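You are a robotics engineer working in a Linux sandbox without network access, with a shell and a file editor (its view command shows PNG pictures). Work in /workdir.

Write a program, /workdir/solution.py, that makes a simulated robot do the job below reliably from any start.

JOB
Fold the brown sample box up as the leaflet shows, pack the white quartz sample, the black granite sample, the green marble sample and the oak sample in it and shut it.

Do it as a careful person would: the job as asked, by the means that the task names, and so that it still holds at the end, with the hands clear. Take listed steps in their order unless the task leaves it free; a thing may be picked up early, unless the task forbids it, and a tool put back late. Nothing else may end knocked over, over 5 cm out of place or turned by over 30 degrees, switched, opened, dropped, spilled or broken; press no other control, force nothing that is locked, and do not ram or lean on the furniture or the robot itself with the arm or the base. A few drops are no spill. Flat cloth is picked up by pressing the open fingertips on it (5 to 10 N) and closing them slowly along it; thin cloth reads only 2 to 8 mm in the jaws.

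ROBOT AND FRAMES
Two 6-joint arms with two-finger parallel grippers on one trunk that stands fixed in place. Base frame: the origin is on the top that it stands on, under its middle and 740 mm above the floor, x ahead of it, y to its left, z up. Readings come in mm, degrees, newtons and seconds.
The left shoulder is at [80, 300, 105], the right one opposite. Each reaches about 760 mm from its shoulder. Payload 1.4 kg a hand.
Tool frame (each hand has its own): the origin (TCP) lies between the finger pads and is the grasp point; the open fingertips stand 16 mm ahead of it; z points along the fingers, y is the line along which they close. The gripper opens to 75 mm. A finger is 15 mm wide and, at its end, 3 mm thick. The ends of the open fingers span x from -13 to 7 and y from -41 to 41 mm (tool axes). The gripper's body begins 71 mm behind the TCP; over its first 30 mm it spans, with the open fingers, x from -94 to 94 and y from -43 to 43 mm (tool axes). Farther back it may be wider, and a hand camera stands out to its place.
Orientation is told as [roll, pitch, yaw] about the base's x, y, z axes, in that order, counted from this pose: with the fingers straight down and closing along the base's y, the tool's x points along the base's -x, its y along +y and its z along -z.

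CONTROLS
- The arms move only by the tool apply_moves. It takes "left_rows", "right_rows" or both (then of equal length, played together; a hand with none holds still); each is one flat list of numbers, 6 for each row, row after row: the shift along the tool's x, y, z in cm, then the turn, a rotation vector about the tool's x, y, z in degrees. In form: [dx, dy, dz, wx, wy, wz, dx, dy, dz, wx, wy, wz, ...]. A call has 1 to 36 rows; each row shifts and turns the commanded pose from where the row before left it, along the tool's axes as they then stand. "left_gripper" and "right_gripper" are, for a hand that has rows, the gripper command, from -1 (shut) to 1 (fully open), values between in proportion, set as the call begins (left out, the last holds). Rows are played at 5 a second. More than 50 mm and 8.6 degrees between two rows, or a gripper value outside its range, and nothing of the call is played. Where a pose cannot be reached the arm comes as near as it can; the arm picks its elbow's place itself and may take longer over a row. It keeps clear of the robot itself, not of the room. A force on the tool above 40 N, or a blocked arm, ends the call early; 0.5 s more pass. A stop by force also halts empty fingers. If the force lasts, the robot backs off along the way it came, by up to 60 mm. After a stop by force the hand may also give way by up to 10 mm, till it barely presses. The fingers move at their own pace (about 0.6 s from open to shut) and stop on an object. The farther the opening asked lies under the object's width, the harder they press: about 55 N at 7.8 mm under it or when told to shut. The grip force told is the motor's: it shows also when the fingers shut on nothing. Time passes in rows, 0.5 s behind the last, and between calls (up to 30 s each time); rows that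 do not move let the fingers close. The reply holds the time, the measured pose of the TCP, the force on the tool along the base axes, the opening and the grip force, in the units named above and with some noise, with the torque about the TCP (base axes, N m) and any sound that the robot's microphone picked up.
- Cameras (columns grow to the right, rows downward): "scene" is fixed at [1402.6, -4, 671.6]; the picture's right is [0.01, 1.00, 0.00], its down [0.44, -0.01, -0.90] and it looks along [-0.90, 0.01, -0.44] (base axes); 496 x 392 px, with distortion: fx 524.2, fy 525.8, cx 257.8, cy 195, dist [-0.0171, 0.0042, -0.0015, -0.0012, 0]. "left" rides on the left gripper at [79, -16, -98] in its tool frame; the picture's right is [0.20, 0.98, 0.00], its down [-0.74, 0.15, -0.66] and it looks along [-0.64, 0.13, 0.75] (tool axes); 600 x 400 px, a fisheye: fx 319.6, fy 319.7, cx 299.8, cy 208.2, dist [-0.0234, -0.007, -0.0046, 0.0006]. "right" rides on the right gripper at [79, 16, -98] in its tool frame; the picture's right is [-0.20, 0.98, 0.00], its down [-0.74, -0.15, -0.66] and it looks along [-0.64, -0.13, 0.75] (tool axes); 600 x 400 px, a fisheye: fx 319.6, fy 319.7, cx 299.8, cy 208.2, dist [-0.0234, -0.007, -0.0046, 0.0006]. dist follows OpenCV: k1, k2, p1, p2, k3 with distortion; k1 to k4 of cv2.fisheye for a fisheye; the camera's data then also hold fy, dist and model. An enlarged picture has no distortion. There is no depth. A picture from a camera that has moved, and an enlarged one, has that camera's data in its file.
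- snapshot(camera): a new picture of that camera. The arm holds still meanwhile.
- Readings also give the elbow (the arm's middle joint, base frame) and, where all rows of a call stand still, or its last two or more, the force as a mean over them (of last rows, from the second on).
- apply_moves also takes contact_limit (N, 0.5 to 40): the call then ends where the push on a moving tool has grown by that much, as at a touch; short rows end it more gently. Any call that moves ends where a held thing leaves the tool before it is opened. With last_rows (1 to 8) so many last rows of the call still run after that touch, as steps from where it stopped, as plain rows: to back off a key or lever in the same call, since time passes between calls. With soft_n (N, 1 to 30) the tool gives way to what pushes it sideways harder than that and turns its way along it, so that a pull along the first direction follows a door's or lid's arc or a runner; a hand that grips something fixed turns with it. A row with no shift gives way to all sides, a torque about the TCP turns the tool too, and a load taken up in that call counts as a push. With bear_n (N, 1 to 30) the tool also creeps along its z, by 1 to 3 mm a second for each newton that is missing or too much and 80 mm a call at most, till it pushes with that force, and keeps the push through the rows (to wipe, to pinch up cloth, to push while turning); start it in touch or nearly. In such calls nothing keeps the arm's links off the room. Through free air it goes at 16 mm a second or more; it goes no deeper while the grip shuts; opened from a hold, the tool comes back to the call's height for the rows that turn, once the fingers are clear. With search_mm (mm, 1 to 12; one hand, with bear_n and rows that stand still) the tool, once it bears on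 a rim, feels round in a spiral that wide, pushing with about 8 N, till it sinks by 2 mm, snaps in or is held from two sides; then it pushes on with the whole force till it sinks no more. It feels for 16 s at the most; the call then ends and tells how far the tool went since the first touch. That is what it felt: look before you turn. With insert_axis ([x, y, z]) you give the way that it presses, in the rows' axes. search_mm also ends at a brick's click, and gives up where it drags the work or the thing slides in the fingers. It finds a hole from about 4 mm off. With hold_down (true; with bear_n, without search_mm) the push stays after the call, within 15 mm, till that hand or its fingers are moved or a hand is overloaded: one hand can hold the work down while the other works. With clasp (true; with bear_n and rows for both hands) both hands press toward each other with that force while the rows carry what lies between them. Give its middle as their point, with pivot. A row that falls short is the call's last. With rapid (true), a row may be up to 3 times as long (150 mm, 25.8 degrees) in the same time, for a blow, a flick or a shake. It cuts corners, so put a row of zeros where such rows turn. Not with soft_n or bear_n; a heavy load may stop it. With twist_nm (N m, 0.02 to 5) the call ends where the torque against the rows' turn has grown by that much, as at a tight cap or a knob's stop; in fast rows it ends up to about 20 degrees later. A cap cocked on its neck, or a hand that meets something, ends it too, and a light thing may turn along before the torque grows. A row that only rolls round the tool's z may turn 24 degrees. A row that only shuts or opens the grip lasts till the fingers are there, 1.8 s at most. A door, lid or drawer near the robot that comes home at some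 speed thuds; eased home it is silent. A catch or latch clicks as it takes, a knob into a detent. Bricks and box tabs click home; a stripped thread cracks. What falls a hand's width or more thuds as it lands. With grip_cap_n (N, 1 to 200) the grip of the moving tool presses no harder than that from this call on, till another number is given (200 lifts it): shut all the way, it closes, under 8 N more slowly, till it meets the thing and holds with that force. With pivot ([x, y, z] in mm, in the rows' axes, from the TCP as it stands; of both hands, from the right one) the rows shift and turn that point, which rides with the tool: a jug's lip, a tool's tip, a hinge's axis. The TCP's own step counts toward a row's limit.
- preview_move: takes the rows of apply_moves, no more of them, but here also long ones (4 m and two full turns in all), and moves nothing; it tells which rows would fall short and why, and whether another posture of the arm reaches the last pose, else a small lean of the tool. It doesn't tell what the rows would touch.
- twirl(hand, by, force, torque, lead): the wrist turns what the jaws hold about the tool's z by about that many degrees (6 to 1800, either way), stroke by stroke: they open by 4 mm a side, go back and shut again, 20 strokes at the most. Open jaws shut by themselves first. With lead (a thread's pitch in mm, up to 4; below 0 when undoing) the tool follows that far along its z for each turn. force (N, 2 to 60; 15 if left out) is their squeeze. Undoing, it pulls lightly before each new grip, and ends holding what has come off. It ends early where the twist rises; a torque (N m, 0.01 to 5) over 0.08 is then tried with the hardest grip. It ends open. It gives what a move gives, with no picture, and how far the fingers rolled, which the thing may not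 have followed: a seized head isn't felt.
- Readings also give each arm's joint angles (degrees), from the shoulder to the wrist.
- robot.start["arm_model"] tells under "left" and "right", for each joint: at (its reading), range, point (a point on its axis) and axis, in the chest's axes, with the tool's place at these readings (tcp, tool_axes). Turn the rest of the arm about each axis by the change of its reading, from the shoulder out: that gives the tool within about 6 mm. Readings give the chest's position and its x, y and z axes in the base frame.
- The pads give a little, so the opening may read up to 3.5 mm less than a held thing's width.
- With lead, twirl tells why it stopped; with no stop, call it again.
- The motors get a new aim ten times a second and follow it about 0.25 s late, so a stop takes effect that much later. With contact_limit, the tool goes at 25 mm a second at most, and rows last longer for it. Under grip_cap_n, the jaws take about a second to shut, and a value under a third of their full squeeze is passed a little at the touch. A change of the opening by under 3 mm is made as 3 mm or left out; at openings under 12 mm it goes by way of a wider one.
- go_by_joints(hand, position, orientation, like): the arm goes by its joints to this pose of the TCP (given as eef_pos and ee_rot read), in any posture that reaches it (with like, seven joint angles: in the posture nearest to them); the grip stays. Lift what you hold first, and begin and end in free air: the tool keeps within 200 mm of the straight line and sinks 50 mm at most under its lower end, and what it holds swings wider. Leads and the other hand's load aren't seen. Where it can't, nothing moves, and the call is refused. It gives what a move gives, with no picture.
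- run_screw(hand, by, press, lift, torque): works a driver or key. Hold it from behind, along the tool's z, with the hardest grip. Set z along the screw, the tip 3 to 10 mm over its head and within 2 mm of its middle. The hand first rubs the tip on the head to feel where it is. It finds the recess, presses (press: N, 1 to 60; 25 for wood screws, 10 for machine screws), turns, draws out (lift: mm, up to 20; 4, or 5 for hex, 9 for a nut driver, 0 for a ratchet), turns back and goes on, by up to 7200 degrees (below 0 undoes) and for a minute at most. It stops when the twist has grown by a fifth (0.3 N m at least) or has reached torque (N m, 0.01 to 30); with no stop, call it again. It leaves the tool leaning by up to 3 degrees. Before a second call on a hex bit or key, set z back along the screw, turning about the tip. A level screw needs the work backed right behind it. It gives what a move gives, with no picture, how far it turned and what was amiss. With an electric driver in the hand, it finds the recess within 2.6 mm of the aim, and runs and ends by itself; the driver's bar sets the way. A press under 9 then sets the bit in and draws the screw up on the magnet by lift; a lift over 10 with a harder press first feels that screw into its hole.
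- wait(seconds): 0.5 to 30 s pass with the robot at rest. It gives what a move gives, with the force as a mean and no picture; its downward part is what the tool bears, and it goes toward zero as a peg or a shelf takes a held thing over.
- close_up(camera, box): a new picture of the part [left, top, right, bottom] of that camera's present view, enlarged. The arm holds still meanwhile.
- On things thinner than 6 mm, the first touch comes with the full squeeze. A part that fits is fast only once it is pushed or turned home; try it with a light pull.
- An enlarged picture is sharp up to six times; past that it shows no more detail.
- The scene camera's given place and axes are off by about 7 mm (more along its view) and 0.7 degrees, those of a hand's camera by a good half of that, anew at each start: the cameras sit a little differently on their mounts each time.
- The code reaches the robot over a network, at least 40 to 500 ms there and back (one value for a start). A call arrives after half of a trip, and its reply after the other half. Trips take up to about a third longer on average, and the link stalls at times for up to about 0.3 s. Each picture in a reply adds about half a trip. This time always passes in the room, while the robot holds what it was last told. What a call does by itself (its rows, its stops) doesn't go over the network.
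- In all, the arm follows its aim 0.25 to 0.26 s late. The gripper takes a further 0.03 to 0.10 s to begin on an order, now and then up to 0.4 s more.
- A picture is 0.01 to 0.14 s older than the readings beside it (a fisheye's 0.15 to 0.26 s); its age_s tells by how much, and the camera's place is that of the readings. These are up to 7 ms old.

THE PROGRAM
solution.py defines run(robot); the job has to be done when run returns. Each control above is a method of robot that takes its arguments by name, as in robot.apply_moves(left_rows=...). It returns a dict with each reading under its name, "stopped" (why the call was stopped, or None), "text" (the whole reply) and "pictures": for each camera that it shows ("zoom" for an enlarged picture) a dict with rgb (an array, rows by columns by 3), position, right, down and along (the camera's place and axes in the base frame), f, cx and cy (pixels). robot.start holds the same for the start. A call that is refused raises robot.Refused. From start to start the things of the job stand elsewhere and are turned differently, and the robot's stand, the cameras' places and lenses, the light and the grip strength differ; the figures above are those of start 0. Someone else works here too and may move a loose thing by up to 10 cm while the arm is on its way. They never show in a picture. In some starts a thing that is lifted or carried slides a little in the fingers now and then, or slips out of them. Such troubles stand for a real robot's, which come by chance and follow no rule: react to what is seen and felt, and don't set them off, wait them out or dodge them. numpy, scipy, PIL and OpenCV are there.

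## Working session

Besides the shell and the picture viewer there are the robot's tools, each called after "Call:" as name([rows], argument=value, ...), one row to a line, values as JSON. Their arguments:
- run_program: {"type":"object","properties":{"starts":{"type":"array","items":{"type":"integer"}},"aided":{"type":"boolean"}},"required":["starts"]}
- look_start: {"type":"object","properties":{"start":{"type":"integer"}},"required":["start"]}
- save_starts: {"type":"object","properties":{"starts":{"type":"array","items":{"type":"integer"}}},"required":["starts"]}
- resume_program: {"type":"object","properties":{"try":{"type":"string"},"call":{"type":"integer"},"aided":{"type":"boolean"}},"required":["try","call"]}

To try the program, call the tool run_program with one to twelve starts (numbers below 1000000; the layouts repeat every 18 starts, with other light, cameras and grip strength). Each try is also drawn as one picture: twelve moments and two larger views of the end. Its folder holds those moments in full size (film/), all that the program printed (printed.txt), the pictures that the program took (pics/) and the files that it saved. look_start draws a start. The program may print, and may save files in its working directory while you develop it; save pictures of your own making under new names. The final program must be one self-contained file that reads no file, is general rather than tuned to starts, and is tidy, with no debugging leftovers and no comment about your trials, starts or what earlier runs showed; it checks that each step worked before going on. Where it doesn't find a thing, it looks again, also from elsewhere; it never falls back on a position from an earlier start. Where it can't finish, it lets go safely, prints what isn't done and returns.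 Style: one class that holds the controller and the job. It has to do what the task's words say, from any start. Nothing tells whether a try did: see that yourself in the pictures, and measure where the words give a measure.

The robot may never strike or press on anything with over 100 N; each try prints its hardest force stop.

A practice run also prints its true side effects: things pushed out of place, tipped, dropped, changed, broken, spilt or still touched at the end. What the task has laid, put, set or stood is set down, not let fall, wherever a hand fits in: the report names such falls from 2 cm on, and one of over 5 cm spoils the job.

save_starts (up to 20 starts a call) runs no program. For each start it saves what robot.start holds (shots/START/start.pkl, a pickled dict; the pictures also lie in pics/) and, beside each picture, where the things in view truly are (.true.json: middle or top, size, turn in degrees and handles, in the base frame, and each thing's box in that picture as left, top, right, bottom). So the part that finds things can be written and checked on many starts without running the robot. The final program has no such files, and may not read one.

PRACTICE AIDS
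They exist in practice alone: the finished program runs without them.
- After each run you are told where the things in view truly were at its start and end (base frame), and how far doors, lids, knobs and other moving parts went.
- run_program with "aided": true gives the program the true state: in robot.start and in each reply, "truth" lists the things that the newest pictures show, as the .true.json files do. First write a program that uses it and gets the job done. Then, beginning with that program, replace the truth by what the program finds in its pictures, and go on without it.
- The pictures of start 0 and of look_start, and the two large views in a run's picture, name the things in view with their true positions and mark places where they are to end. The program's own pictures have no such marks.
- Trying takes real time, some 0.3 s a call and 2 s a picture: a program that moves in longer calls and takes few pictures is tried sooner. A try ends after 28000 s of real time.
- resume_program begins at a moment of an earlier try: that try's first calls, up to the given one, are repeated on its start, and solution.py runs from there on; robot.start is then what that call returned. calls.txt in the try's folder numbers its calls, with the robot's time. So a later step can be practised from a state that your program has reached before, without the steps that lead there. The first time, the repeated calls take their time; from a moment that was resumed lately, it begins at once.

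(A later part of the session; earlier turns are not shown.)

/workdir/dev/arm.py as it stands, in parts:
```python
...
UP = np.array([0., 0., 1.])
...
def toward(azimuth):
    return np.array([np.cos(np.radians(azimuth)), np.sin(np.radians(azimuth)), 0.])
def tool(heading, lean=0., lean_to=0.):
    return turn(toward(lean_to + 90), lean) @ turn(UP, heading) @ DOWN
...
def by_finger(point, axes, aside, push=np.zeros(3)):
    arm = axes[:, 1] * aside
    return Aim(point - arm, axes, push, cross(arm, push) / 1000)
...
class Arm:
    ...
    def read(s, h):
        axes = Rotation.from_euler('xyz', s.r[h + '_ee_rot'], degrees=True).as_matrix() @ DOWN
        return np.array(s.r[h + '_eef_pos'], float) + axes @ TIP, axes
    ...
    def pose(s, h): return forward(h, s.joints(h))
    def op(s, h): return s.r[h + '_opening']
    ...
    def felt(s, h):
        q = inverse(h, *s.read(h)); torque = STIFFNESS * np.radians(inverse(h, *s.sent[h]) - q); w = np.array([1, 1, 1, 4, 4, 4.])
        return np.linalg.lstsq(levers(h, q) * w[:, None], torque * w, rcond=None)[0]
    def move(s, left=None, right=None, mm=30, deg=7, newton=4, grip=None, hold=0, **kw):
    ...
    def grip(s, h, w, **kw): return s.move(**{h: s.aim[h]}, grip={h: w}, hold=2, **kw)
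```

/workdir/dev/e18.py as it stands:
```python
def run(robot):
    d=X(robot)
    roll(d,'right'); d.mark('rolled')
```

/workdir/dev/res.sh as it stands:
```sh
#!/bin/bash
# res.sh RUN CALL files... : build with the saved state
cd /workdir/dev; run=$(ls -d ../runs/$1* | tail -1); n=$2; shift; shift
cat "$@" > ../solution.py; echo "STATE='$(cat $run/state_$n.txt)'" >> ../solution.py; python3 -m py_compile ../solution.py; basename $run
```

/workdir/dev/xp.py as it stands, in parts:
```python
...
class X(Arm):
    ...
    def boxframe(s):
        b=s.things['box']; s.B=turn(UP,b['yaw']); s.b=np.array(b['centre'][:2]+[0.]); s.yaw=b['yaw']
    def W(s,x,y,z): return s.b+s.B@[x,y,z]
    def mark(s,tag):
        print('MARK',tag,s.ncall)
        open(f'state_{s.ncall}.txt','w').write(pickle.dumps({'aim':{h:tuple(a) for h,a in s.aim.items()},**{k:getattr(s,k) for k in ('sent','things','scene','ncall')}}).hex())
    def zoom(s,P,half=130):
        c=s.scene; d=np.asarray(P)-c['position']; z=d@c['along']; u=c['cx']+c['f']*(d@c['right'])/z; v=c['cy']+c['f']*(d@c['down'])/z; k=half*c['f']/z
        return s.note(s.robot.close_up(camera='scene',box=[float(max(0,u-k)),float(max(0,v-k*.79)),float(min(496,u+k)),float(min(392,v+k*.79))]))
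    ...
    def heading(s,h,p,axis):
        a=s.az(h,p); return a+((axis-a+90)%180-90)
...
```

Call:
resume_program(try="runs/032_start6", call=128, aided=true)

```text
start 6: the program ran to its end; ended at 255 s after 15 calls; force stops 0; side effects: sample box is still touched; picture: runs/035_start6/film.png
truly, at the start (base frame, mm): brown sample box middle [239.0, -90.0, 2.0], turned 73.0 degrees; white quartz sample middle [400.0, 159.0, 14.0], turned -176.0 degrees; brown sample box inside top [237.0, -89.0, 3.0], turned 73.0 degrees; black granite sample middle [308.0, 244.0, 14.0], turned -176.0 degrees; green marble sample middle [321.0, 148.0, 14.0], turned -168.0 degrees; oak sample middle [388.0, 254.0, 14.0], turned -175.0 degrees; blue sample tray middle [354.0, 201.0, 6.0], turned -172.0 degrees; brown sample box left front ear middle [307.0, -216.0, 2.0], turned to -0.0 degrees (shut 90.0, open 0.0); brown sample box inner wall middle [387.0, -135.0, 2.0], turned to -0.0 degrees (shut 90.0, open 0.0); brown sample box wall top middle [361.0, -127.0, 2.0], turned to -0.0 degrees (shut 90.0, open 0.0); brown sample box front wall middle [335.0, -119.0, 2.0], turned to -0.0 degrees (shut 90.0, open 0.0); brown sample box left side middle [209.0, -186.0, 2.0], turned to -0.0 degrees (shut 90.0, open 0.0); brown sample box right front ear middle [366.0, -24.0, 2.0], turned to -0.0 degrees (shut 90.0, open 0.0); brown sample box right side middle [268.0, 6.0, 2.0], turned to -0.0 degrees (shut 90.0, open 0.0); brown sample box left back ear middle [114.0, -157.0, 2.0], turned to 0.0 degrees (shut 90.0, open 0.0); brown sample box right back ear middle [172.0, 35.0, 2.0], turned to 0.0 degrees (shut 90.0, open 0.0)
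truly, at the end (base frame, mm): brown sample box middle [281.0, -46.0, 2.0], turned 73.0 degrees; white quartz sample middle [400.0, 159.0, 14.0], turned -176.0 degrees; brown sample box inside top [280.0, -45.0, 3.0], turned 73.0 degrees; black granite sample middle [308.0, 244.0, 14.0], turned -176.0 degrees; green marble sample middle [321.0, 148.0, 14.0], turned -168.0 degrees; oak sample middle [388.0, 254.0, 14.0], turned -175.0 degrees; brown sample box inner wall middle [369.0, -73.0, 68.0], turned to 14.0 degrees (shut 90.0, open 0.0); brown sample box right back ear middle [219.0, 33.0, 30.0], turned to 69.2 degrees (shut 90.0, open 0.0); brown sample box back wall middle [185.0, -16.0, 2.0], turned to 0.1 degrees (shut 90.0, open 0.0); brown sample box wall top middle [380.0, -77.0, 44.0], turned to 49.3 degrees (shut 90.0, open 0.0); brown sample box right side middle [306.0, 32.0, 25.0], turned to 77.9 degrees (shut 90.0, open 0.0); brown sample box left back ear middle [188.0, -75.0, 30.0], turned to 74.5 degrees (shut 90.0, open 0.0); brown sample box left front ear middle [340.0, -119.0, 30.0], turned to 80.1 degrees (shut 90.0, open 0.0); brown sample box front wall middle [368.0, -73.0, 21.0], turned to 54.3 degrees (shut 90.0, open 0.0); brown sample box left side middle [257.0, -123.0, 25.0], turned to 79.5 degrees (shut 90.0, open 0.0); brown sample box right front ear middle [371.0, -18.0, 31.0], turned to 82.3 degrees (shut 90.0, open 0.0)
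truly, parts that move: brown sample box left front ear turns from 90 (shut) to 0 (open) degrees: -0 at the start, -0 to 123.5 on the way, 80.1 at the end; brown sample box inner wall turns from 90 (shut) to 0 (open) degrees: -0 at the start, -0 to 29.7 on the way, 14 at the end; brown sample box wall top turns from 90 (shut) to 0 (open) degrees: -0 at the start, -0 to 92.5 on the way, 49.3 at the end; brown sample box front wall turns from 90 (shut) to 0 (open) degrees: -0 at the start, -0.1 to 97.6 on the way, 54.3 at the end; brown sample box left side turns from 90 (shut) to 0 (open) degrees: -0 at the start, -0 to 89.3 on the way, 79.5 at the end; brown sample box right front ear turns from 90 (shut) to 0 (open) degrees: -0 at the start, -0 to 125.6 on the way, 82.3 at the end; brown sample box right side turns from 90 (shut) to 0 (open) degrees: -0 at the start, -0 to 89.4 on the way, 77.9 at the end; brown sample box left back ear turns from 90 (shut) to 0 (open) degrees: 0 at the start, 0 to 74.6 on the way, 74.5 at the end
roll   238s LFE=82 IW=14 WT=44 FW=61 LS=78 RFE=82 RS=78 LBE=74 RBE=69 | 281 -46 2 73 0 in 11.8 74.6 op 50.5 F [-0.1  0.5  0.7]
roll   240s LFE=85 IW=14 WT=50 FW=73 LS=77 RFE=85 RS=77 LBE=74 RBE=69 | 281 -46 2 73 0 in -7.9 71.6 op 50.5 F [-0.   0.5  0.2]
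roll   242s LFE=94 IW=18 WT=55 FW=82 LS=78 RFE=95 RS=78 LBE=74 RBE=69 | 281 -46 2 73 0 in -22.5 64.3 op 50.5 F [-0.2  0.3 -2. ]
roll   243s LFE=109 IW=23 WT=59 FW=92 LS=83 RFE=110 RS=83 LBE=74 RBE=69 | 281 -46 2 73 0 in -34.5 53.0 op 50.5 F [-0.1 -0.3 -4.3]
roll   244s LFE=107 IW=26 WT=66 FW=91 LS=86 RFE=109 RS=86 LBE=74 RBE=69 | 281 -46 2 73 0 in -33.0 48.3 op 50.5 F [ 0.1 -1.2 -6.8]
back   245s LFE=99 IW=27 WT=74 FW=87 LS=88 RFE=104 RS=88 LBE=74 RBE=69 | 281 -46 2 73 0 in -30.1 45.6 op 33.8 F [ 0.1 -1.  -7.5]
down   246s LFE=89 IW=27 WT=82 FW=82 LS=88 RFE=95 RS=89 LBE=74 RBE=69 | 281 -46 2 73 0 in -25.8 43.3 op 33.5 F [  0.6  -1.  -12.6]
down   248s LFE=89 IW=26 WT=82 FW=85 LS=88 RFE=93 RS=89 LBE=74 RBE=69 | 281 -46 2 73 0 in -19.0 43.4 op 24.2 F [  0.7  -1.1 -13.9]
pinch  249s LFE=90 IW=21 WT=92 FW=88 LS=89 RFE=90 RS=89 LBE=74 RBE=69 | 281 -46 2 73 0 in -7.7 44.1 op 10.8 F [  0.6  -1.3 -13.1]
pinch  251s LFE=89 IW=15 WT=90 FW=87 LS=89 RFE=89 RS=89 LBE=74 RBE=69 | 281 -46 2 73 0 in -2.0 46.3 op 3.7 F [  0.7  -1.2 -13.9]
off    255s LFE=80 IW=14 WT=49 FW=54 LS=80 RFE=82 RS=78 LBE=74 RBE=69 | 281 -46 2 73 0 in -16.3 90.0 op 30.4 F [0.2 0.4 0.1]
MARK rolled 143
```

```bash
cd /workdir/dev; cat >> p3.py <<'E'
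def roll2(d,h,w=46):
    d.boxframe(); o=d.W(0,-76.5,0); az=d.yaw-90; u=toward(az); R=tool(d.heading(h,o,az+90)); sg=np.sign(R[:,1]@u); o=o+R[:,0]*12
    def A(r,z,w,fd=0,fz=0): return by_finger(o+u*r+z*UP,R,-sg*w/2,fd*u+fz*UP)
    def rep(t):
        p,Q=d.pose(h); b=p-Q[:,1]*sg*d.op(h)/2-o; d.rep(t,end=''); print(' in %.1f %.1f op %.1f F'%(b@u,b[2],d.op(h)),d.felt(h)@d.B)
    d.move(**{h:[A(-10,105,w),A(50,105,w),A(45,78,w)]},grip={h:w})
    for r,z,fd,fz in ((12,78,-1,0),(-8,76,-1,-1),(-24,66,-1,-2),(-34,54,0,-4),(-37,44,1,-6),(-37,34,1,-7),(-37,24,1,-5)):
        d.move(**{h:A(r,z,w,fd,fz)},mm=6); rep('roll')
    d.zoom(o,100)
    d.move(**{h:A(-26,18,30,0,-2)},grip={h:30},mm=5); rep('down')
    d.move(**{h:A(-14,16,16,0,0)},grip={h:16},mm=5); rep('down'); d.zoom(o,100)
    d.move(**{h:A(-9,16,10)},grip={h:9},mm=5,hold=2); rep('pinch')
    d.move(**{h:A(-6,16,5)},grip={h:4},mm=5,hold=2); rep('pinch')
    d.move(**{h:[A(-18,16,30),A(-18,90,30)]},grip={h:30},mm=8); rep('off'); d.zoom(o,100)
E
sed -i 's/roll(d/roll2(d/' e18.py; ./res.sh 032 128 arm.py xp.py p2.py p3.py e18.py
```

```text
032_start6
```

Call:
resume_program(try="runs/032_start6", call=128, aided=true)

```text
start 6: the program ran to its end; ended at 255 s after 16 calls; force stops 0; side effects: sample box is still touched; picture: runs/036_start6/film.png
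truly, at the start (base frame, mm): brown sample box middle [239.0, -90.0, 2.0], turned 73.0 degrees; white quartz sample middle [400.0, 159.0, 14.0], turned -176.0 degrees; brown sample box inside top [237.0, -89.0, 3.0], turned 73.0 degrees; black granite sample middle [308.0, 244.0, 14.0], turned -176.0 degrees; green marble sample middle [321.0, 148.0, 14.0], turned -168.0 degrees; oak sample middle [388.0, 254.0, 14.0], turned -175.0 degrees; blue sample tray middle [354.0, 201.0, 6.0], turned -172.0 degrees; brown sample box left front ear middle [307.0, -216.0, 2.0], turned to -0.0 degrees (shut 90.0, open 0.0); brown sample box inner wall middle [387.0, -135.0, 2.0], turned to -0.0 degrees (shut 90.0, open 0.0); brown sample box wall top middle [361.0, -127.0, 2.0], turned to -0.0 degrees (shut 90.0, open 0.0); brown sample box front wall middle [335.0, -119.0, 2.0], turned to -0.0 degrees (shut 90.0, open 0.0); brown sample box left side middle [209.0, -186.0, 2.0], turned to -0.0 degrees (shut 90.0, open 0.0); brown sample box right front ear middle [366.0, -24.0, 2.0], turned to -0.0 degrees (shut 90.0, open 0.0); brown sample box right side middle [268.0, 6.0, 2.0], turned to -0.0 degrees (shut 90.0, open 0.0); brown sample box left back ear middle [114.0, -157.0, 2.0], turned to 0.0 degrees (shut 90.0, open 0.0); brown sample box right back ear middle [172.0, 35.0, 2.0], turned to 0.0 degrees (shut 90.0, open 0.0)
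truly, at the end (base frame, mm): brown sample box middle [281.0, -46.0, 2.0], turned 73.0 degrees; white quartz sample middle [400.0, 159.0, 14.0], turned -176.0 degrees; brown sample box inside top [279.0, -45.0, 3.0], turned 73.0 degrees; black granite sample middle [308.0, 244.0, 14.0], turned -176.0 degrees; green marble sample middle [321.0, 148.0, 14.0], turned -168.0 degrees; oak sample middle [388.0, 254.0, 14.0], turned -175.0 degrees; brown sample box inner wall middle [361.0, -70.0, 61.0], turned to 39.5 degrees (shut 90.0, open 0.0); brown sample box wall top middle [380.0, -76.0, 44.0], turned to 50.8 degrees (shut 90.0, open 0.0); brown sample box right back ear middle [219.0, 33.0, 30.0], turned to 69.2 degrees (shut 90.0, open 0.0); brown sample box back wall middle [185.0, -16.0, 2.0], turned to 0.2 degrees (shut 90.0, open 0.0); brown sample box right side middle [305.0, 32.0, 25.0], turned to 77.9 degrees (shut 90.0, open 0.0); brown sample box left back ear middle [188.0, -75.0, 30.0], turned to 74.5 degrees (shut 90.0, open 0.0); brown sample box left front ear middle [340.0, -119.0, 30.0], turned to 80.2 degrees (shut 90.0, open 0.0); brown sample box front wall middle [368.0, -73.0, 21.0], turned to 54.5 degrees (shut 90.0, open 0.0); brown sample box left side middle [257.0, -123.0, 25.0], turned to 79.5 degrees (shut 90.0, open 0.0); brown sample box right front ear middle [371.0, -18.0, 31.0], turned to 82.3 degrees (shut 90.0, open 0.0)
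truly, parts that move: brown sample box left front ear turns from 90 (shut) to 0 (open) degrees: -0 at the start, -0 to 106.8 on the way, 80.2 at the end; brown sample box inner wall turns from 90 (shut) to 0 (open) degrees: -0 at the start, -0 to 75.5 on the way, 39.5 at the end; brown sample box wall top turns from 90 (shut) to 0 (open) degrees: -0 at the start, -0 to 96.6 on the way, 50.8 at the end; brown sample box front wall turns from 90 (shut) to 0 (open) degrees: -0 at the start, -0 to 91.2 on the way, 54.5 at the end; brown sample box left side turns from 90 (shut) to 0 (open) degrees: -0 at the start, -0 to 90 on the way, 79.5 at the end; brown sample box right front ear turns from 90 (shut) to 0 (open) degrees: -0 at the start, -0 to 108.8 on the way, 82.3 at the end; brown sample box right side turns from 90 (shut) to 0 (open) degrees: -0 at the start, -0 to 90.1 on the way, 77.9 at the end; brown sample box left back ear turns from 90 (shut) to 0 (open) degrees: 0 at the start, 0 to 74.5 on the way, 74.5 at the end
roll   238s LFE=82 IW=14 WT=45 FW=61 LS=78 RFE=82 RS=78 LBE=74 RBE=69 | 281 -46 2 73 0 in 9.9 76.8 op 45.6 F [-0.   0.6  0.6]
roll   240s LFE=85 IW=14 WT=51 FW=73 LS=78 RFE=85 RS=77 LBE=74 RBE=69 | 281 -46 2 73 0 in -9.7 73.5 op 45.3 F [-0.   0.6  0.3]
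roll   241s LFE=96 IW=18 WT=55 FW=84 LS=78 RFE=96 RS=78 LBE=74 RBE=69 | 281 -46 2 73 0 in -26.3 65.2 op 45.6 F [-0.1  0.3 -1.5]
roll   242s LFE=106 IW=23 WT=59 FW=90 LS=82 RFE=107 RS=82 LBE=74 RBE=69 | 281 -46 2 73 0 in -34.8 54.7 op 45.6 F [ 0.1 -0.8 -4.1]
roll   244s LFE=107 IW=27 WT=66 FW=91 LS=86 RFE=109 RS=86 LBE=74 RBE=69 | 281 -46 2 73 0 in -35.7 47.4 op 45.6 F [ 0.4 -1.7 -7.4]
roll   245s LFE=106 IW=35 WT=62 FW=91 LS=87 RFE=108 RS=87 LBE=74 RBE=69 | 281 -46 1 73 0 in -35.7 44.6 op 45.6 F [  0.5  -2.2 -11.9]
roll   246s LFE=106 IW=42 WT=60 FW=91 LS=87 RFE=108 RS=88 LBE=74 RBE=69 | 281 -46 1 73 0 in -35.1 42.3 op 45.6 F [  0.7  -2.5 -13.7]
down   247s LFE=90 IW=39 WT=97 FW=90 LS=90 RFE=91 RS=90 LBE=74 RBE=69 | 281 -46 2 73 0 in -27.3 25.1 op 29.8 F [ 0.2 -0.7 -5.4]
down   248s LFE=90 IW=60 WT=96 FW=90 LS=90 RFE=90 RS=90 LBE=74 RBE=69 | 281 -46 2 73 0 in -15.4 24.6 op 18.0 F [ 0.1 -0.4 -4. ]
pinch  250s LFE=90 IW=74 WT=87 FW=90 LS=89 RFE=90 RS=89 LBE=74 RBE=69 | 281 -46 1 73 0 in -14.5 25.3 op 16.1 F [-0.1 -0.9 -4.3]
pinch  251s LFE=90 IW=76 WT=86 FW=90 LS=89 RFE=90 RS=89 LBE=74 RBE=69 | 281 -46 1 73 0 in -14.3 25.3 op 15.8 F [-0.1 -1.  -4.4]
off    254s LFE=80 IW=40 WT=51 FW=54 LS=80 RFE=82 RS=78 LBE=74 RBE=69 | 281 -46 2 73 0 in -19.9 87.2 op 29.4 F [-0.1 -0.1  1.4]
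MARK rolled 144
```

```bash
cd /workdir; cat dev/sheet.py; ls runs/036_start6/pics; tail -8 runs/036_start6/calls.txt | cut -c1-250; python3 dev/sheet.py 036 zoom : 3
```

```text
import sys,glob
from PIL import Image,ImageDraw
run=sorted(glob.glob('/workdir/runs/'+sys.argv[1]+'*'))[-1]
pat=sys.argv[2] if len(sys.argv)>2 else ''
fs=[f for f in sorted(glob.glob(run+'/pics/*.png')) if '000_' not in f and any(p in f.split('/')[-1] for p in pat.split(','))]
sl=sys.argv[3] if len(sys.argv)>3 else ':'
fs=eval('fs['+sl+']')
cols=int(sys.argv[4]) if len(sys.argv)>4 else 3
w=1500//cols; h=int(w*0.72)
W=Image.new('RGB',(w*cols,h*((len(fs)+cols-1)//cols)))
for k,f in enumerate(fs):
    i=Image.open(f).convert('RGB'); s=min(w/i.width,h/i.height); i=i.resize((int(i.width*s),int(i.height*s)),Image.LANCZOS)
    ImageDraw.Draw(i).text((3,3),f.split('/')[-1][:-4],fill=(255,255,0)); W.paste(i,(w*(k%cols),h*(k//cols)))
W.save('/workdir/pics/tmp.png'); print(len(fs))
164_zoom.json
164_zoom.png
173_zoom.json
173_zoom.png
177_zoom.json
177_zoom.png
181_zoom.json
181_zoom.png
137 245.9 s close_up
138 247.0 s apply_moves
139 248.1 s apply_moves
140 248.3 s close_up
141 249.6 s apply_moves
142 250.9 s apply_moves
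143 254.4 s apply_moves
144 254.6 s close_up
4
```

View /workdir/pics/tmp.png

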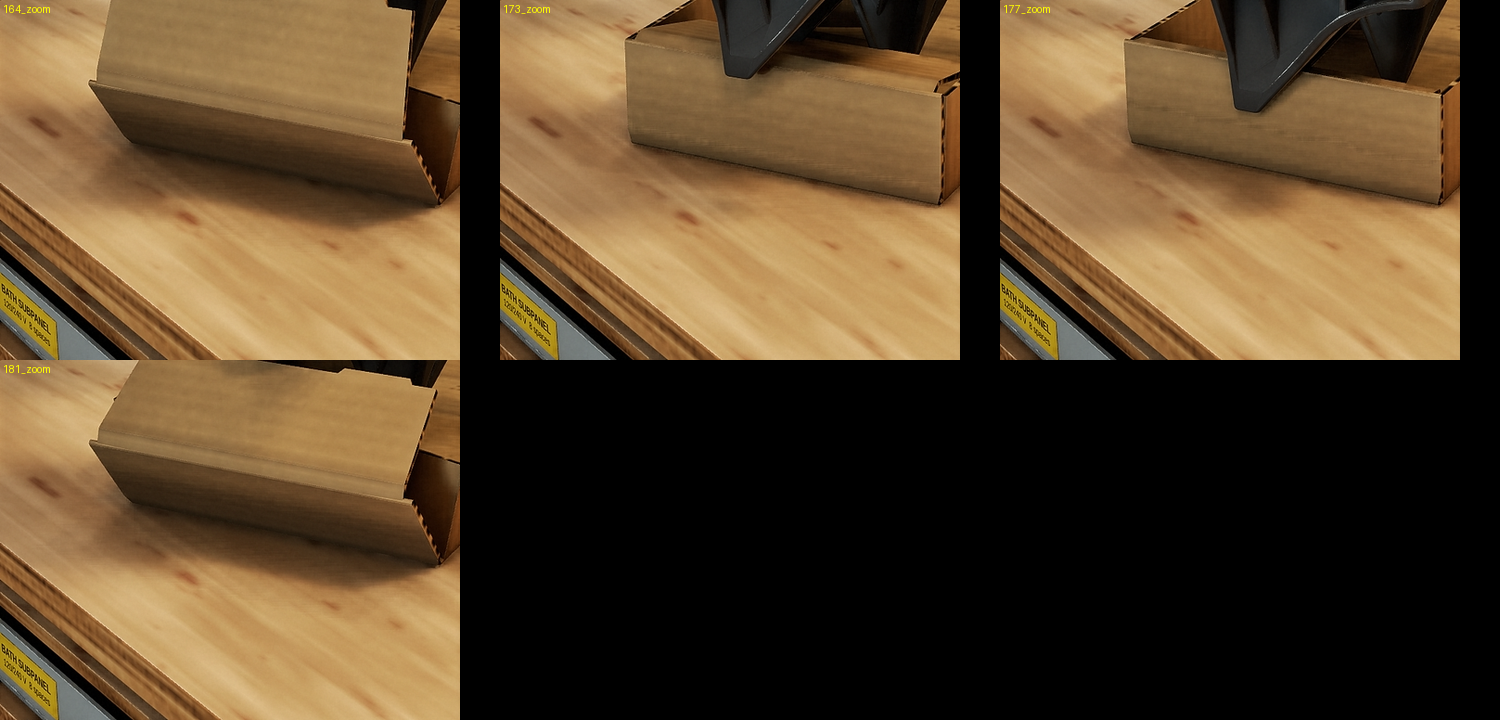

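```bash
cd /workdir/dev; python3 - <<'E'
s=open('p3.py').read()
a=s.index("    d.zoom(o,100)\n    d.move(**{h:A(-26,18,30,0,-2)}")
s=s[:a]+'''    d.move(**{h:A(-26,18,30,0,-2)},grip={h:30},mm=5); rep('down')
    d.move(**{h:A(-16,16,18,0,0)},grip={h:18},mm=5); rep('down'); d.mark('half')
    d.move(**{h:A(-29,4,32,0,-4)},grip={h:32},mm=5); rep('slide')
    d.move(**{h:A(-29,6,32,0,0)},mm=5); rep('slide')
    for w in (24,18,13,9,4):
        d.move(**{h:A(2-max(w,9),6,max(w,9))},grip={h:w},mm=5,hold=2); rep('pinch'); print(d.r[h+'_finger_force'])
    d.zoom(o,100)
    d.move(**{h:[A(-14,10,24),A(-14,90,24)]},grip={h:24},mm=8); rep('off'); d.zoom(o,100)
'''
open('p3.py','w').write(s)
E
./res.sh 032 128 arm.py xp.py p2.py p3.py e18.py
```

```text
032_start6
```

Call:
resume_program(try="runs/032_start6", call=128, aided=true)

```text
start 6: the program ran to its end; ended at 262 s after 20 calls; force stops 0; side effects: none; picture: runs/037_start6/film.png
truly, at the start (base frame, mm): brown sample box middle [239.0, -90.0, 2.0], turned 73.0 degrees; white quartz sample middle [400.0, 159.0, 14.0], turned -176.0 degrees; brown sample box inside top [237.0, -89.0, 3.0], turned 73.0 degrees; black granite sample middle [308.0, 244.0, 14.0], turned -176.0 degrees; green marble sample middle [321.0, 148.0, 14.0], turned -168.0 degrees; oak sample middle [388.0, 254.0, 14.0], turned -175.0 degrees; blue sample tray middle [354.0, 201.0, 6.0], turned -172.0 degrees; brown sample box left front ear middle [307.0, -216.0, 2.0], turned to -0.0 degrees (shut 90.0, open 0.0); brown sample box inner wall middle [387.0, -135.0, 2.0], turned to -0.0 degrees (shut 90.0, open 0.0); brown sample box wall top middle [361.0, -127.0, 2.0], turned to -0.0 degrees (shut 90.0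, open 0.0); brown sample box front wall middle [335.0, -119.0, 2.0], turned to -0.0 degrees (shut 90.0, open 0.0); brown sample box left side middle [209.0, -186.0, 2.0], turned to -0.0 degrees (shut 90.0, open 0.0); brown sample box right front ear middle [366.0, -24.0, 2.0], turned to -0.0 degrees (shut 90.0, open 0.0); brown sample box right side middle [268.0, 6.0, 2.0], turned to -0.0 degrees (shut 90.0, open 0.0); brown sample box left back ear middle [114.0, -157.0, 2.0], turned to 0.0 degrees (shut 90.0, open 0.0); brown sample box right back ear middle [172.0, 35.0, 2.0], turned to 0.0 degrees (shut 90.0, open 0.0)
truly, at the end (base frame, mm): brown sample box middle [287.0, -50.0, 2.0], turned 74.0 degrees; white quartz sample middle [400.0, 159.0, 14.0], turned -176.0 degrees; brown sample box inside top [286.0, -50.0, 3.0], turned 74.0 degrees; black granite sample middle [308.0, 244.0, 14.0], turned -176.0 degrees; green marble sample middle [321.0, 148.0, 14.0], turned -168.0 degrees; oak sample middle [388.0, 254.0, 14.0], turned -175.0 degrees; brown sample box inner wall middle [364.0, -72.0, 54.0], turned to 57.9 degrees (shut 90.0, open 0.0); brown sample box right back ear middle [222.0, 25.0, 29.0], turned to 68.7 degrees (shut 90.0, open 0.0); brown sample box back wall middle [190.0, -23.0, 2.0], turned to -0.1 degrees (shut 90.0, open 0.0); brown sample box wall top middle [386.0, -78.0, 44.0], turned to 50.1 degrees (shut 90.0, open 0.0); brown sample box right side middle [309.0, 27.0, 25.0], turned to 81.4 degrees (shut 90.0, open 0.0); brown sample box left back ear middle [195.0, -80.0, 29.0], turned to 73.9 degrees (shut 90.0, open 0.0); brown sample box left front ear middle [348.0, -120.0, 29.0], turned to 82.0 degrees (shut 90.0,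 open 0.0); brown sample box front wall middle [374.0, -75.0, 21.0], turned to 55.1 degrees (shut 90.0, open 0.0); brown sample box left side middle [266.0, -127.0, 25.0], turned to 81.9 degrees (shut 90.0, open 0.0); brown sample box right front ear middle [375.0, -21.0, 30.0], turned to 83.4 degrees (shut 90.0, open 0.0)
truly, parts that move: brown sample box left front ear turns from 90 (shut) to 0 (open) degrees: -0 at the start, -0 to 106.3 on the way, 82 at the end; brown sample box inner wall turns from 90 (shut) to 0 (open) degrees: -0 at the start, -0 to 109.3 on the way, 57.9 at the end; brown sample box wall top turns from 90 (shut) to 0 (open) degrees: -0 at the start, -0 to 97.7 on the way, 50.1 at the end; brown sample box front wall turns from 90 (shut) to 0 (open) degrees: -0 at the start, -0 to 91.1 on the way, 55.1 at the end; brown sample box left side turns from 90 (shut) to 0 (open) degrees: -0 at the start, -0 to 90.3 on the way, 81.9 at the end; brown sample box right front ear turns from 90 (shut) to 0 (open) degrees: -0 at the start, -0 to 107.9 on the way, 83.4 at the end; brown sample box right side turns from 90 (shut) to 0 (open) degrees: -0 at the start, -0 to 90.3 on the way, 81.4 at the end; brown sample box left back ear turns from 90 (shut) to 0 (open) degrees: 0 at the start, 0 to 74.5 on the way, 73.9 at the end
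s LFE=85 IW=14 WT=50 FW=73 LS=77 RFE=85 RS=77 LBE=74 RBE=69 | 281 -46 2 73 0 in -9.8 73.9 op 45.6 F [0.1 0.5 0.1]
roll   241s LFE=96 IW=18 WT=55 FW=83 LS=78 RFE=96 RS=78 LBE=74 RBE=69 | 281 -46 2 73 0 in -26.2 65.2 op 45.3 F [-0.1  0.4 -1.5]
roll   242s LFE=106 IW=23 WT=60 FW=90 LS=82 RFE=107 RS=82 LBE=74 RBE=69 | 281 -46 2 73 0 in -35.2 54.3 op 45.6 F [ 0.1 -0.7 -4. ]
roll   244s LFE=105 IW=27 WT=67 FW=91 LS=86 RFE=108 RS=87 LBE=74 RBE=69 | 281 -46 2 73 0 in -36.6 46.9 op 45.6 F [ 0.2 -1.8 -7.2]
roll   245s LFE=93 IW=33 WT=88 FW=91 LS=89 RFE=93 RS=89 LBE=74 RBE=69 | 281 -46 2 73 0 in -33.9 30.9 op 45.6 F [ 0.3 -1.1 -5.3]
roll   246s LFE=93 IW=34 WT=96 FW=91 LS=90 RFE=93 RS=90 LBE=74 RBE=69 | 281 -46 2 73 0 in -33.5 23.1 op 45.6 F [ 0.3 -0.9 -4.5]
STOPPED stopped in row 2 (right hand): the held thing left the tool; the commanded pose is now the measured one
down   247s LFE=90 IW=40 WT=98 FW=90 LS=90 RFE=91 RS=90 LBE=74 RBE=69 | 281 -46 2 73 0 in -27.9 23.3 op 30.1 F [0. 0. 0.]
STOPPED stopped in row 2 (right hand): the held thing left the tool; the commanded pose is now the measured one
down   250s LFE=90 IW=65 WT=95 FW=89 LS=90 RFE=90 RS=90 LBE=74 RBE=69 | 277 -46 2 74 0 in -19.3 22.3 op 18.9 F [0. 0. 0.]
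MARK half 138
slide  251s LFE=90 IW=64 WT=87 FW=88 LS=89 RFE=90 RS=89 LBE=74 RBE=69 | 284 -48 2 74 0 in -26.6 2.1 op 32.2 F [ 0.1  0.2 -2.9]
slide  252s LFE=90 IW=64 WT=87 FW=88 LS=89 RFE=90 RS=89 LBE=74 RBE=69 | 284 -49 2 74 0 in -27.5 4.5 op 32.2 F [0.1 0.4 0.8]
STOPPED stopped in row 3 (right hand): the held thing left the tool; the commanded pose is now the measured one
pinch  254s LFE=90 IW=75 WT=88 FW=89 LS=89 RFE=90 RS=89 LBE=74 RBE=69 | 280 -47 3 74 1 in -20.8 5.1 op 22.9 F [0. 0. 0.]
3.2
STOPPED stopped in row 3 (right hand): the held thing left the tool; the commanded pose is now the measured one
pinch  255s LFE=90 IW=109 WT=70 FW=90 LS=88 RFE=90 RS=88 LBE=74 RBE=69 | 279 -47 2 74 0 in -15.1 5.4 op 18.3 F [0. 0. 0.]
0.1
pinch  256s LFE=90 IW=109 WT=70 FW=90 LS=88 RFE=90 RS=88 LBE=74 RBE=69 | 279 -47 2 74 0 in -11.7 6.3 op 13.3 F [-0.1 -0.  -0.1]
0.0
pinch  257s LFE=90 IW=109 WT=71 FW=90 LS=88 RFE=90 RS=88 LBE=74 RBE=69 | 279 -47 2 74 0 in -8.3 6.6 op 9.3 F [-0.1 -0.  -0.2]
3.8
pinch  259s LFE=90 IW=109 WT=71 FW=90 LS=88 RFE=90 RS=88 LBE=74 RBE=69 | 279 -47 2 74 0 in -7.4 6.4 op 8.7 F [-0.1 -0.  -0.2]
32.8
off    262s LFE=82 IW=58 WT=50 FW=55 LS=82 RFE=83 RS=81 LBE=74 RBE=69 | 287 -50 2 74 0 in -12.8 87.0 op 23.6 F [0.1 0.4 1.4]
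MARK rolled 148
```

```bash
cd /workdir/dev; cat >> p3.py <<'E'
def click(d,h,g):
    d.boxframe(); o=d.W(0,-76.5,0); az=d.yaw-90; u=toward(az); R=tool(d.heading(h,o,az+90)); sg=np.sign(R[:,1]@u); o=o+R[:,0]*12
    def A(r,z,w,fd=0,fz=0): return by_finger(o+u*r+z*UP,R,-sg*w/2,fd*u+fz*UP)
    def rep(t):
        p,Q=d.pose(h); b=p-Q[:,1]*sg*d.op(h)/2-o; d.rep(t,end=''); print(' in %.1f %.1f op %.1f F'%(b@u,b[2],d.op(h)),d.felt(h)@d.B,d.r[h+'_finger_force'])
    d.move(**{h:A(-29,4,32,0,-4)},grip={h:32},mm=5); rep('slide')
    d.move(**{h:A(-29,8,32,0,0)},mm=5); rep('slide')
    for w in (26,22,19,16,12):
        d.grip(h,w); rep('pinch'); 
    print(d.r['text'][:1500])
    d.move(**{h:A(-10,16,12)},mm=5); rep('up'); d.mark('snapped')
    d.grip(h,6); rep('grip')
    for f in (5,10,15,20,25):
        d.move(**{h:A(-8,14,9,0,-f)},mm=5); rep('push')
    d.move(**{h:A(-8,14,9)},mm=5); d.grip(h,16); rep('open'); d.grip(h,30); rep('open');
    d.move(**{h:[A(-18,14,30),A(-18,90,30)]},mm=8); rep('off'); d.zoom(o,100)
E
sed -i 's/roll2(d,.right.)/click(d,"right","left")/' e18.py; ./res.sh 037 138 arm.py xp.py p2.py p3.py e18.py
```

```text
037_start6
```

Call:
resume_program(try="runs/037_start6", call=138, aided=true)

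```text
start 6: the program ran to its end; ended at 276 s after 19 calls; force stops 0; side effects: none; picture: runs/038_start6/film.png
truly, at the start (base frame, mm): brown sample box middle [239.0, -90.0, 2.0], turned 73.0 degrees; white quartz sample middle [400.0, 159.0, 14.0], turned -176.0 degrees; brown sample box inside top [237.0, -89.0, 3.0], turned 73.0 degrees; black granite sample middle [308.0, 244.0, 14.0], turned -176.0 degrees; green marble sample middle [321.0, 148.0, 14.0], turned -168.0 degrees; oak sample middle [388.0, 254.0, 14.0], turned -175.0 degrees; blue sample tray middle [354.0, 201.0, 6.0], turned -172.0 degrees; brown sample box left front ear middle [307.0, -216.0, 2.0], turned to -0.0 degrees (shut 90.0, open 0.0); brown sample box inner wall middle [387.0, -135.0, 2.0], turned to -0.0 degrees (shut 90.0, open 0.0); brown sample box wall top middle [361.0, -127.0, 2.0], turned to -0.0 degrees (shut 90.0, open 0.0); brown sample box front wall middle [335.0, -119.0, 2.0], turned to -0.0 degrees (shut 90.0, open 0.0); brown sample box left side middle [209.0, -186.0, 2.0], turned to -0.0 degrees (shut 90.0, open 0.0); brown sample box right front ear middle [366.0, -24.0, 2.0], turned to -0.0 degrees (shut 90.0, open 0.0); brown sample box right side middle [268.0, 6.0, 2.0], turned to -0.0 degrees (shut 90.0, open 0.0); brown sample box left back ear middle [114.0, -157.0, 2.0], turned to 0.0 degrees (shut 90.0, open 0.0); brown sample box right back ear middle [172.0, 35.0, 2.0], turned to 0.0 degrees (shut 90.0, open 0.0)
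truly, at the end (base frame, mm): brown sample box middle [274.0, -47.0, 2.0], turned 75.0 degrees; white quartz sample middle [400.0, 159.0, 14.0], turned -176.0 degrees; brown sample box inside top [272.0, -46.0, 3.0], turned 75.0 degrees; black granite sample middle [308.0, 244.0, 14.0], turned -176.0 degrees; green marble sample middle [321.0, 148.0, 14.0], turned -168.0 degrees; oak sample middle [388.0, 254.0, 14.0], turned -175.0 degrees; brown sample box wall top middle [345.0, -66.0, 50.0], turned to 76.7 degrees (shut 90.0, open 0.0); brown sample box right side middle [294.0, 28.0, 26.0], turned to 88.6 degrees (shut 90.0, open 0.0); brown sample box right back ear middle [208.0, 25.0, 26.0], turned to 68.6 degrees (shut 90.0, open 0.0); brown sample box inner wall middle [341.0, -65.0, 27.0], turned to 102.2 degrees (shut 90.0, open 0.0); brown sample box back wall middle [177.0, -20.0, 2.0], turned to -0.2 degrees (shut 90.0, open 0.0); brown sample box front wall middle [348.0, -67.0, 26.0], turned to 89.6 degrees (shut 90.0, open 0.0); brown sample box left back ear middle [183.0, -75.0, 26.0], turned to 73.8 degrees (shut 90.0, open 0.0); brown sample box left front ear middle [332.0, -112.0, 26.0], turned to 89.6 degrees (shut 90.0, open 0.0); brown sample box left side middle [254.0, -121.0, 26.0], turned to 88.6 degrees (shut 90.0, open 0.0); brown sample box right front ear middle [358.0, -20.0, 26.0], turned to 89.6 degrees (shut 90.0, open 0.0)
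truly, parts that move: brown sample box left front ear turns from 90 (shut) to 0 (open) degrees: -0 at the start, -0 to 106.3 on the way, 89.6 at the end; brown sample box inner wall turns from 90 (shut) to 0 (open) degrees: -0 at the start, -0 to 104 on the way, 102.2 at the end; brown sample box wall top turns from 90 (shut) to 0 (open) degrees: -0 at the start, -0 to 97.7 on the way, 76.7 at the end; brown sample box front wall turns from 90 (shut) to 0 (open) degrees: -0 at the start, -0 to 91.1 on the way, 89.6 at the end; brown sample box left side turns from 90 (shut) to 0 (open) degrees: -0 at the start, -0 to 90.3 on the way, 88.6 at the end; brown sample box right front ear turns from 90 (shut) to 0 (open) degrees: -0 at the start, -0 to 107.9 on the way, 89.6 at the end; brown sample box right side turns from 90 (shut) to 0 (open) degrees: -0 at the start, -0 to 90.3 on the way, 88.6 at the end; brown sample box left back ear turns from 90 (shut) to 0 (open) degrees: 0 at the start, 0 to 74.5 on the way, 73.8 at the end
hand): the held thing left the tool; the commanded pose is now the measured one
pinch  260s LFE=90 IW=104 WT=75 FW=90 LS=88 RFE=90 RS=88 LBE=74 RBE=69 | 271 -46 2 75 0 in -15.5 9.0 op 12.4 F [0. 0. 0.] 0.1
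time_s: 260.1
left_eef_pos: [254.0, -30.8, 21.6]
left_ee_rot: [23.9, -14.8, -110.1]
left_wrist_force: [0.0, 1.3, -0.5]
left_mean force: [-0.11, -0.01, -0.19]
left_ft_torque: [-0.03, -0.03, 0.04]
left_opening: 0.0
left_finger_force: 37.8
left_joint angles: [67.4, 13.1, 0.0, 118.1, 22.0, 98.0, -41.5]
left_elbow: [91.0, 226.1, 361.9]
right_eef_pos: [332.8, -69.2, 28.6]
right_ee_rot: [-1.6, -2.0, 72.7]
right_wrist_force: [0.0, 0.4, 0.8]
right_mean force: [-0.06, -0.11, 0.29]
right_ft_torque: [-0.02, 0.02, 0.0]
right_opening: 12.4
right_finger_force: 0.1
right_joint angles: [43.9, 27.5, 0.0, 92.1, 57.9, 90.5, -28.8]
right_elbow: [162.1, -201.9, 339.2]
right joints allow a turn about the tool's z of: [150.0, -90.0]
chest position: [0.0, -0.2, 105.3]
chest axes: [[1.0, 0.0, 0.0], [0.0, 1.0, 0.0], [0.0, 0.0, 1.0]]
stopped in row 2 (right hand): the held thing left the tool; the commanded pose is now the measured one
up     261s LFE=90 IW=103 WT=76 FW=90 LS=88 RFE=90 RS=88 LBE=74 RBE=69 | 273 -46 2 75 0 in -10.6 16.9 op 12.4 F [-0.1 -0.  -0.4] 0.3
MARK snapped 146
grip   262s LFE=90 IW=104 WT=76 FW=90 LS=89 RFE=90 RS=89 LBE=74 RBE=69 | 273 -46 2 75 0 in -9.7 17.1 op 8.7 F [-0.1 -0.2 -0.5] 35.8
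push   264s LFE=90 IW=104 WT=76 FW=90 LS=89 RFE=90 RS=89 LBE=74 RBE=69 | 274 -46 2 75 0 in -9.2 16.0 op 8.7 F [ 0.  -0.5 -6. ] 36.3
push   265s LFE=90 IW=104 WT=76 FW=90 LS=89 RFE=90 RS=89 LBE=74 RBE=69 | 274 -46 2 75 0 in -9.5 15.3 op 8.7 F [  0.2  -0.8 -10.7] 35.6
push   266s LFE=90 IW=104 WT=76 FW=90 LS=89 RFE=90 RS=89 LBE=74 RBE=69 | 274 -46 2 75 0 in -10.2 14.6 op 8.7 F [  0.3  -1.  -15.4] 35.5
push   267s LFE=90 IW=104 WT=76 FW=90 LS=89 RFE=90 RS=89 LBE=74 RBE=69 | 274 -46 2 75 0 in -10.0 13.9 op 8.7 F [  0.5  -1.  -20. ] 35.6
push   268s LFE=90 IW=104 WT=77 FW=90 LS=89 RFE=90 RS=89 LBE=74 RBE=69 | 274 -46 2 75 0 in -10.0 13.2 op 8.7 F [  0.6  -1.1 -24.7] 35.5
open   272s LFE=90 IW=102 WT=77 FW=90 LS=89 RFE=90 RS=89 LBE=74 RBE=69 | 274 -47 2 75 0 in -12.3 15.3 op 15.8 F [-0.  -0.2 -0.7] 0.1
open   273s LFE=90 IW=102 WT=77 FW=90 LS=89 RFE=90 RS=89 LBE=74 RBE=69 | 274 -47 2 75 0 in -18.7 15.3 op 29.8 F [-0.  -0.2 -0.7] 0.0
off    276s LFE=90 IW=102 WT=77 FW=90 LS=89 RFE=90 RS=89 LBE=74 RBE=69 | 274 -47 2 75 0 in -18.4 88.4 op 29.8 F [ 0.  -0.1  0.7] 0.0
MARK rolled 157
```

```bash
cd /workdir; head -12 runs/038_start6/printed.txt; python3 dev/sheet.py 038 zoom -1: 2
```

```text
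STOPPED stopped in row 2 (right hand): the held thing left the tool; the commanded pose is now the measured one
STOPPED stopped in row 2 (right hand): the held thing left the tool; the commanded pose is now the measured one
slide  251s LFE=90 IW=64 WT=87 FW=88 LS=89 RFE=90 RS=89 LBE=74 RBE=69 | 283 -48 2 74 0 in -24.2 3.8 op 32.2 F [ 0.1  0.4 -3.7] 2.4
slide  252s LFE=90 IW=64 WT=86 FW=88 LS=89 RFE=90 RS=89 LBE=74 RBE=69 | 280 -50 2 74 0 in -26.5 6.7 op 32.5 F [0.2 0.5 0.7] 3.9
STOPPED stopped in row 2 (right hand): the held thing left the tool; the commanded pose is now the measured one
pinch  254s LFE=90 IW=81 WT=78 FW=88 LS=88 RFE=90 RS=88 LBE=74 RBE=69 | 278 -48 2 75 0 in -22.5 7.9 op 26.4 F [0. 0. 0.] 1.9
pinch  256s LFE=90 IW=83 WT=82 FW=89 LS=89 RFE=90 RS=89 LBE=74 RBE=69 | 275 -47 2 75 0 in -19.9 8.0 op 20.5 F [-0.  -0.1 -0. ] 2.1
pinch  257s LFE=90 IW=87 WT=80 FW=89 LS=88 RFE=90 RS=88 LBE=74 RBE=69 | 274 -47 2 75 0 in -18.8 8.4 op 18.6 F [ 0.  -0.1 -0.2] 5.3
pinch  258s LFE=90 IW=92 WT=77 FW=89 LS=88 RFE=90 RS=88 LBE=74 RBE=69 | 274 -47 2 75 0 in -18.0 8.4 op 17.1 F [ 0.  -0.1 -0.2] 7.2
STOPPED stopped in row 2 (right hand): the held thing left the tool; the commanded pose is now the measured one
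pinch  260s LFE=90 IW=104 WT=75 FW=90 LS=88 RFE=90 RS=88 LBE=74 RBE=69 | 271 -46 2 75 0 in -15.5 9.0 op 12.4 F [0. 0. 0.] 0.1
time_s: 260.1
1
```

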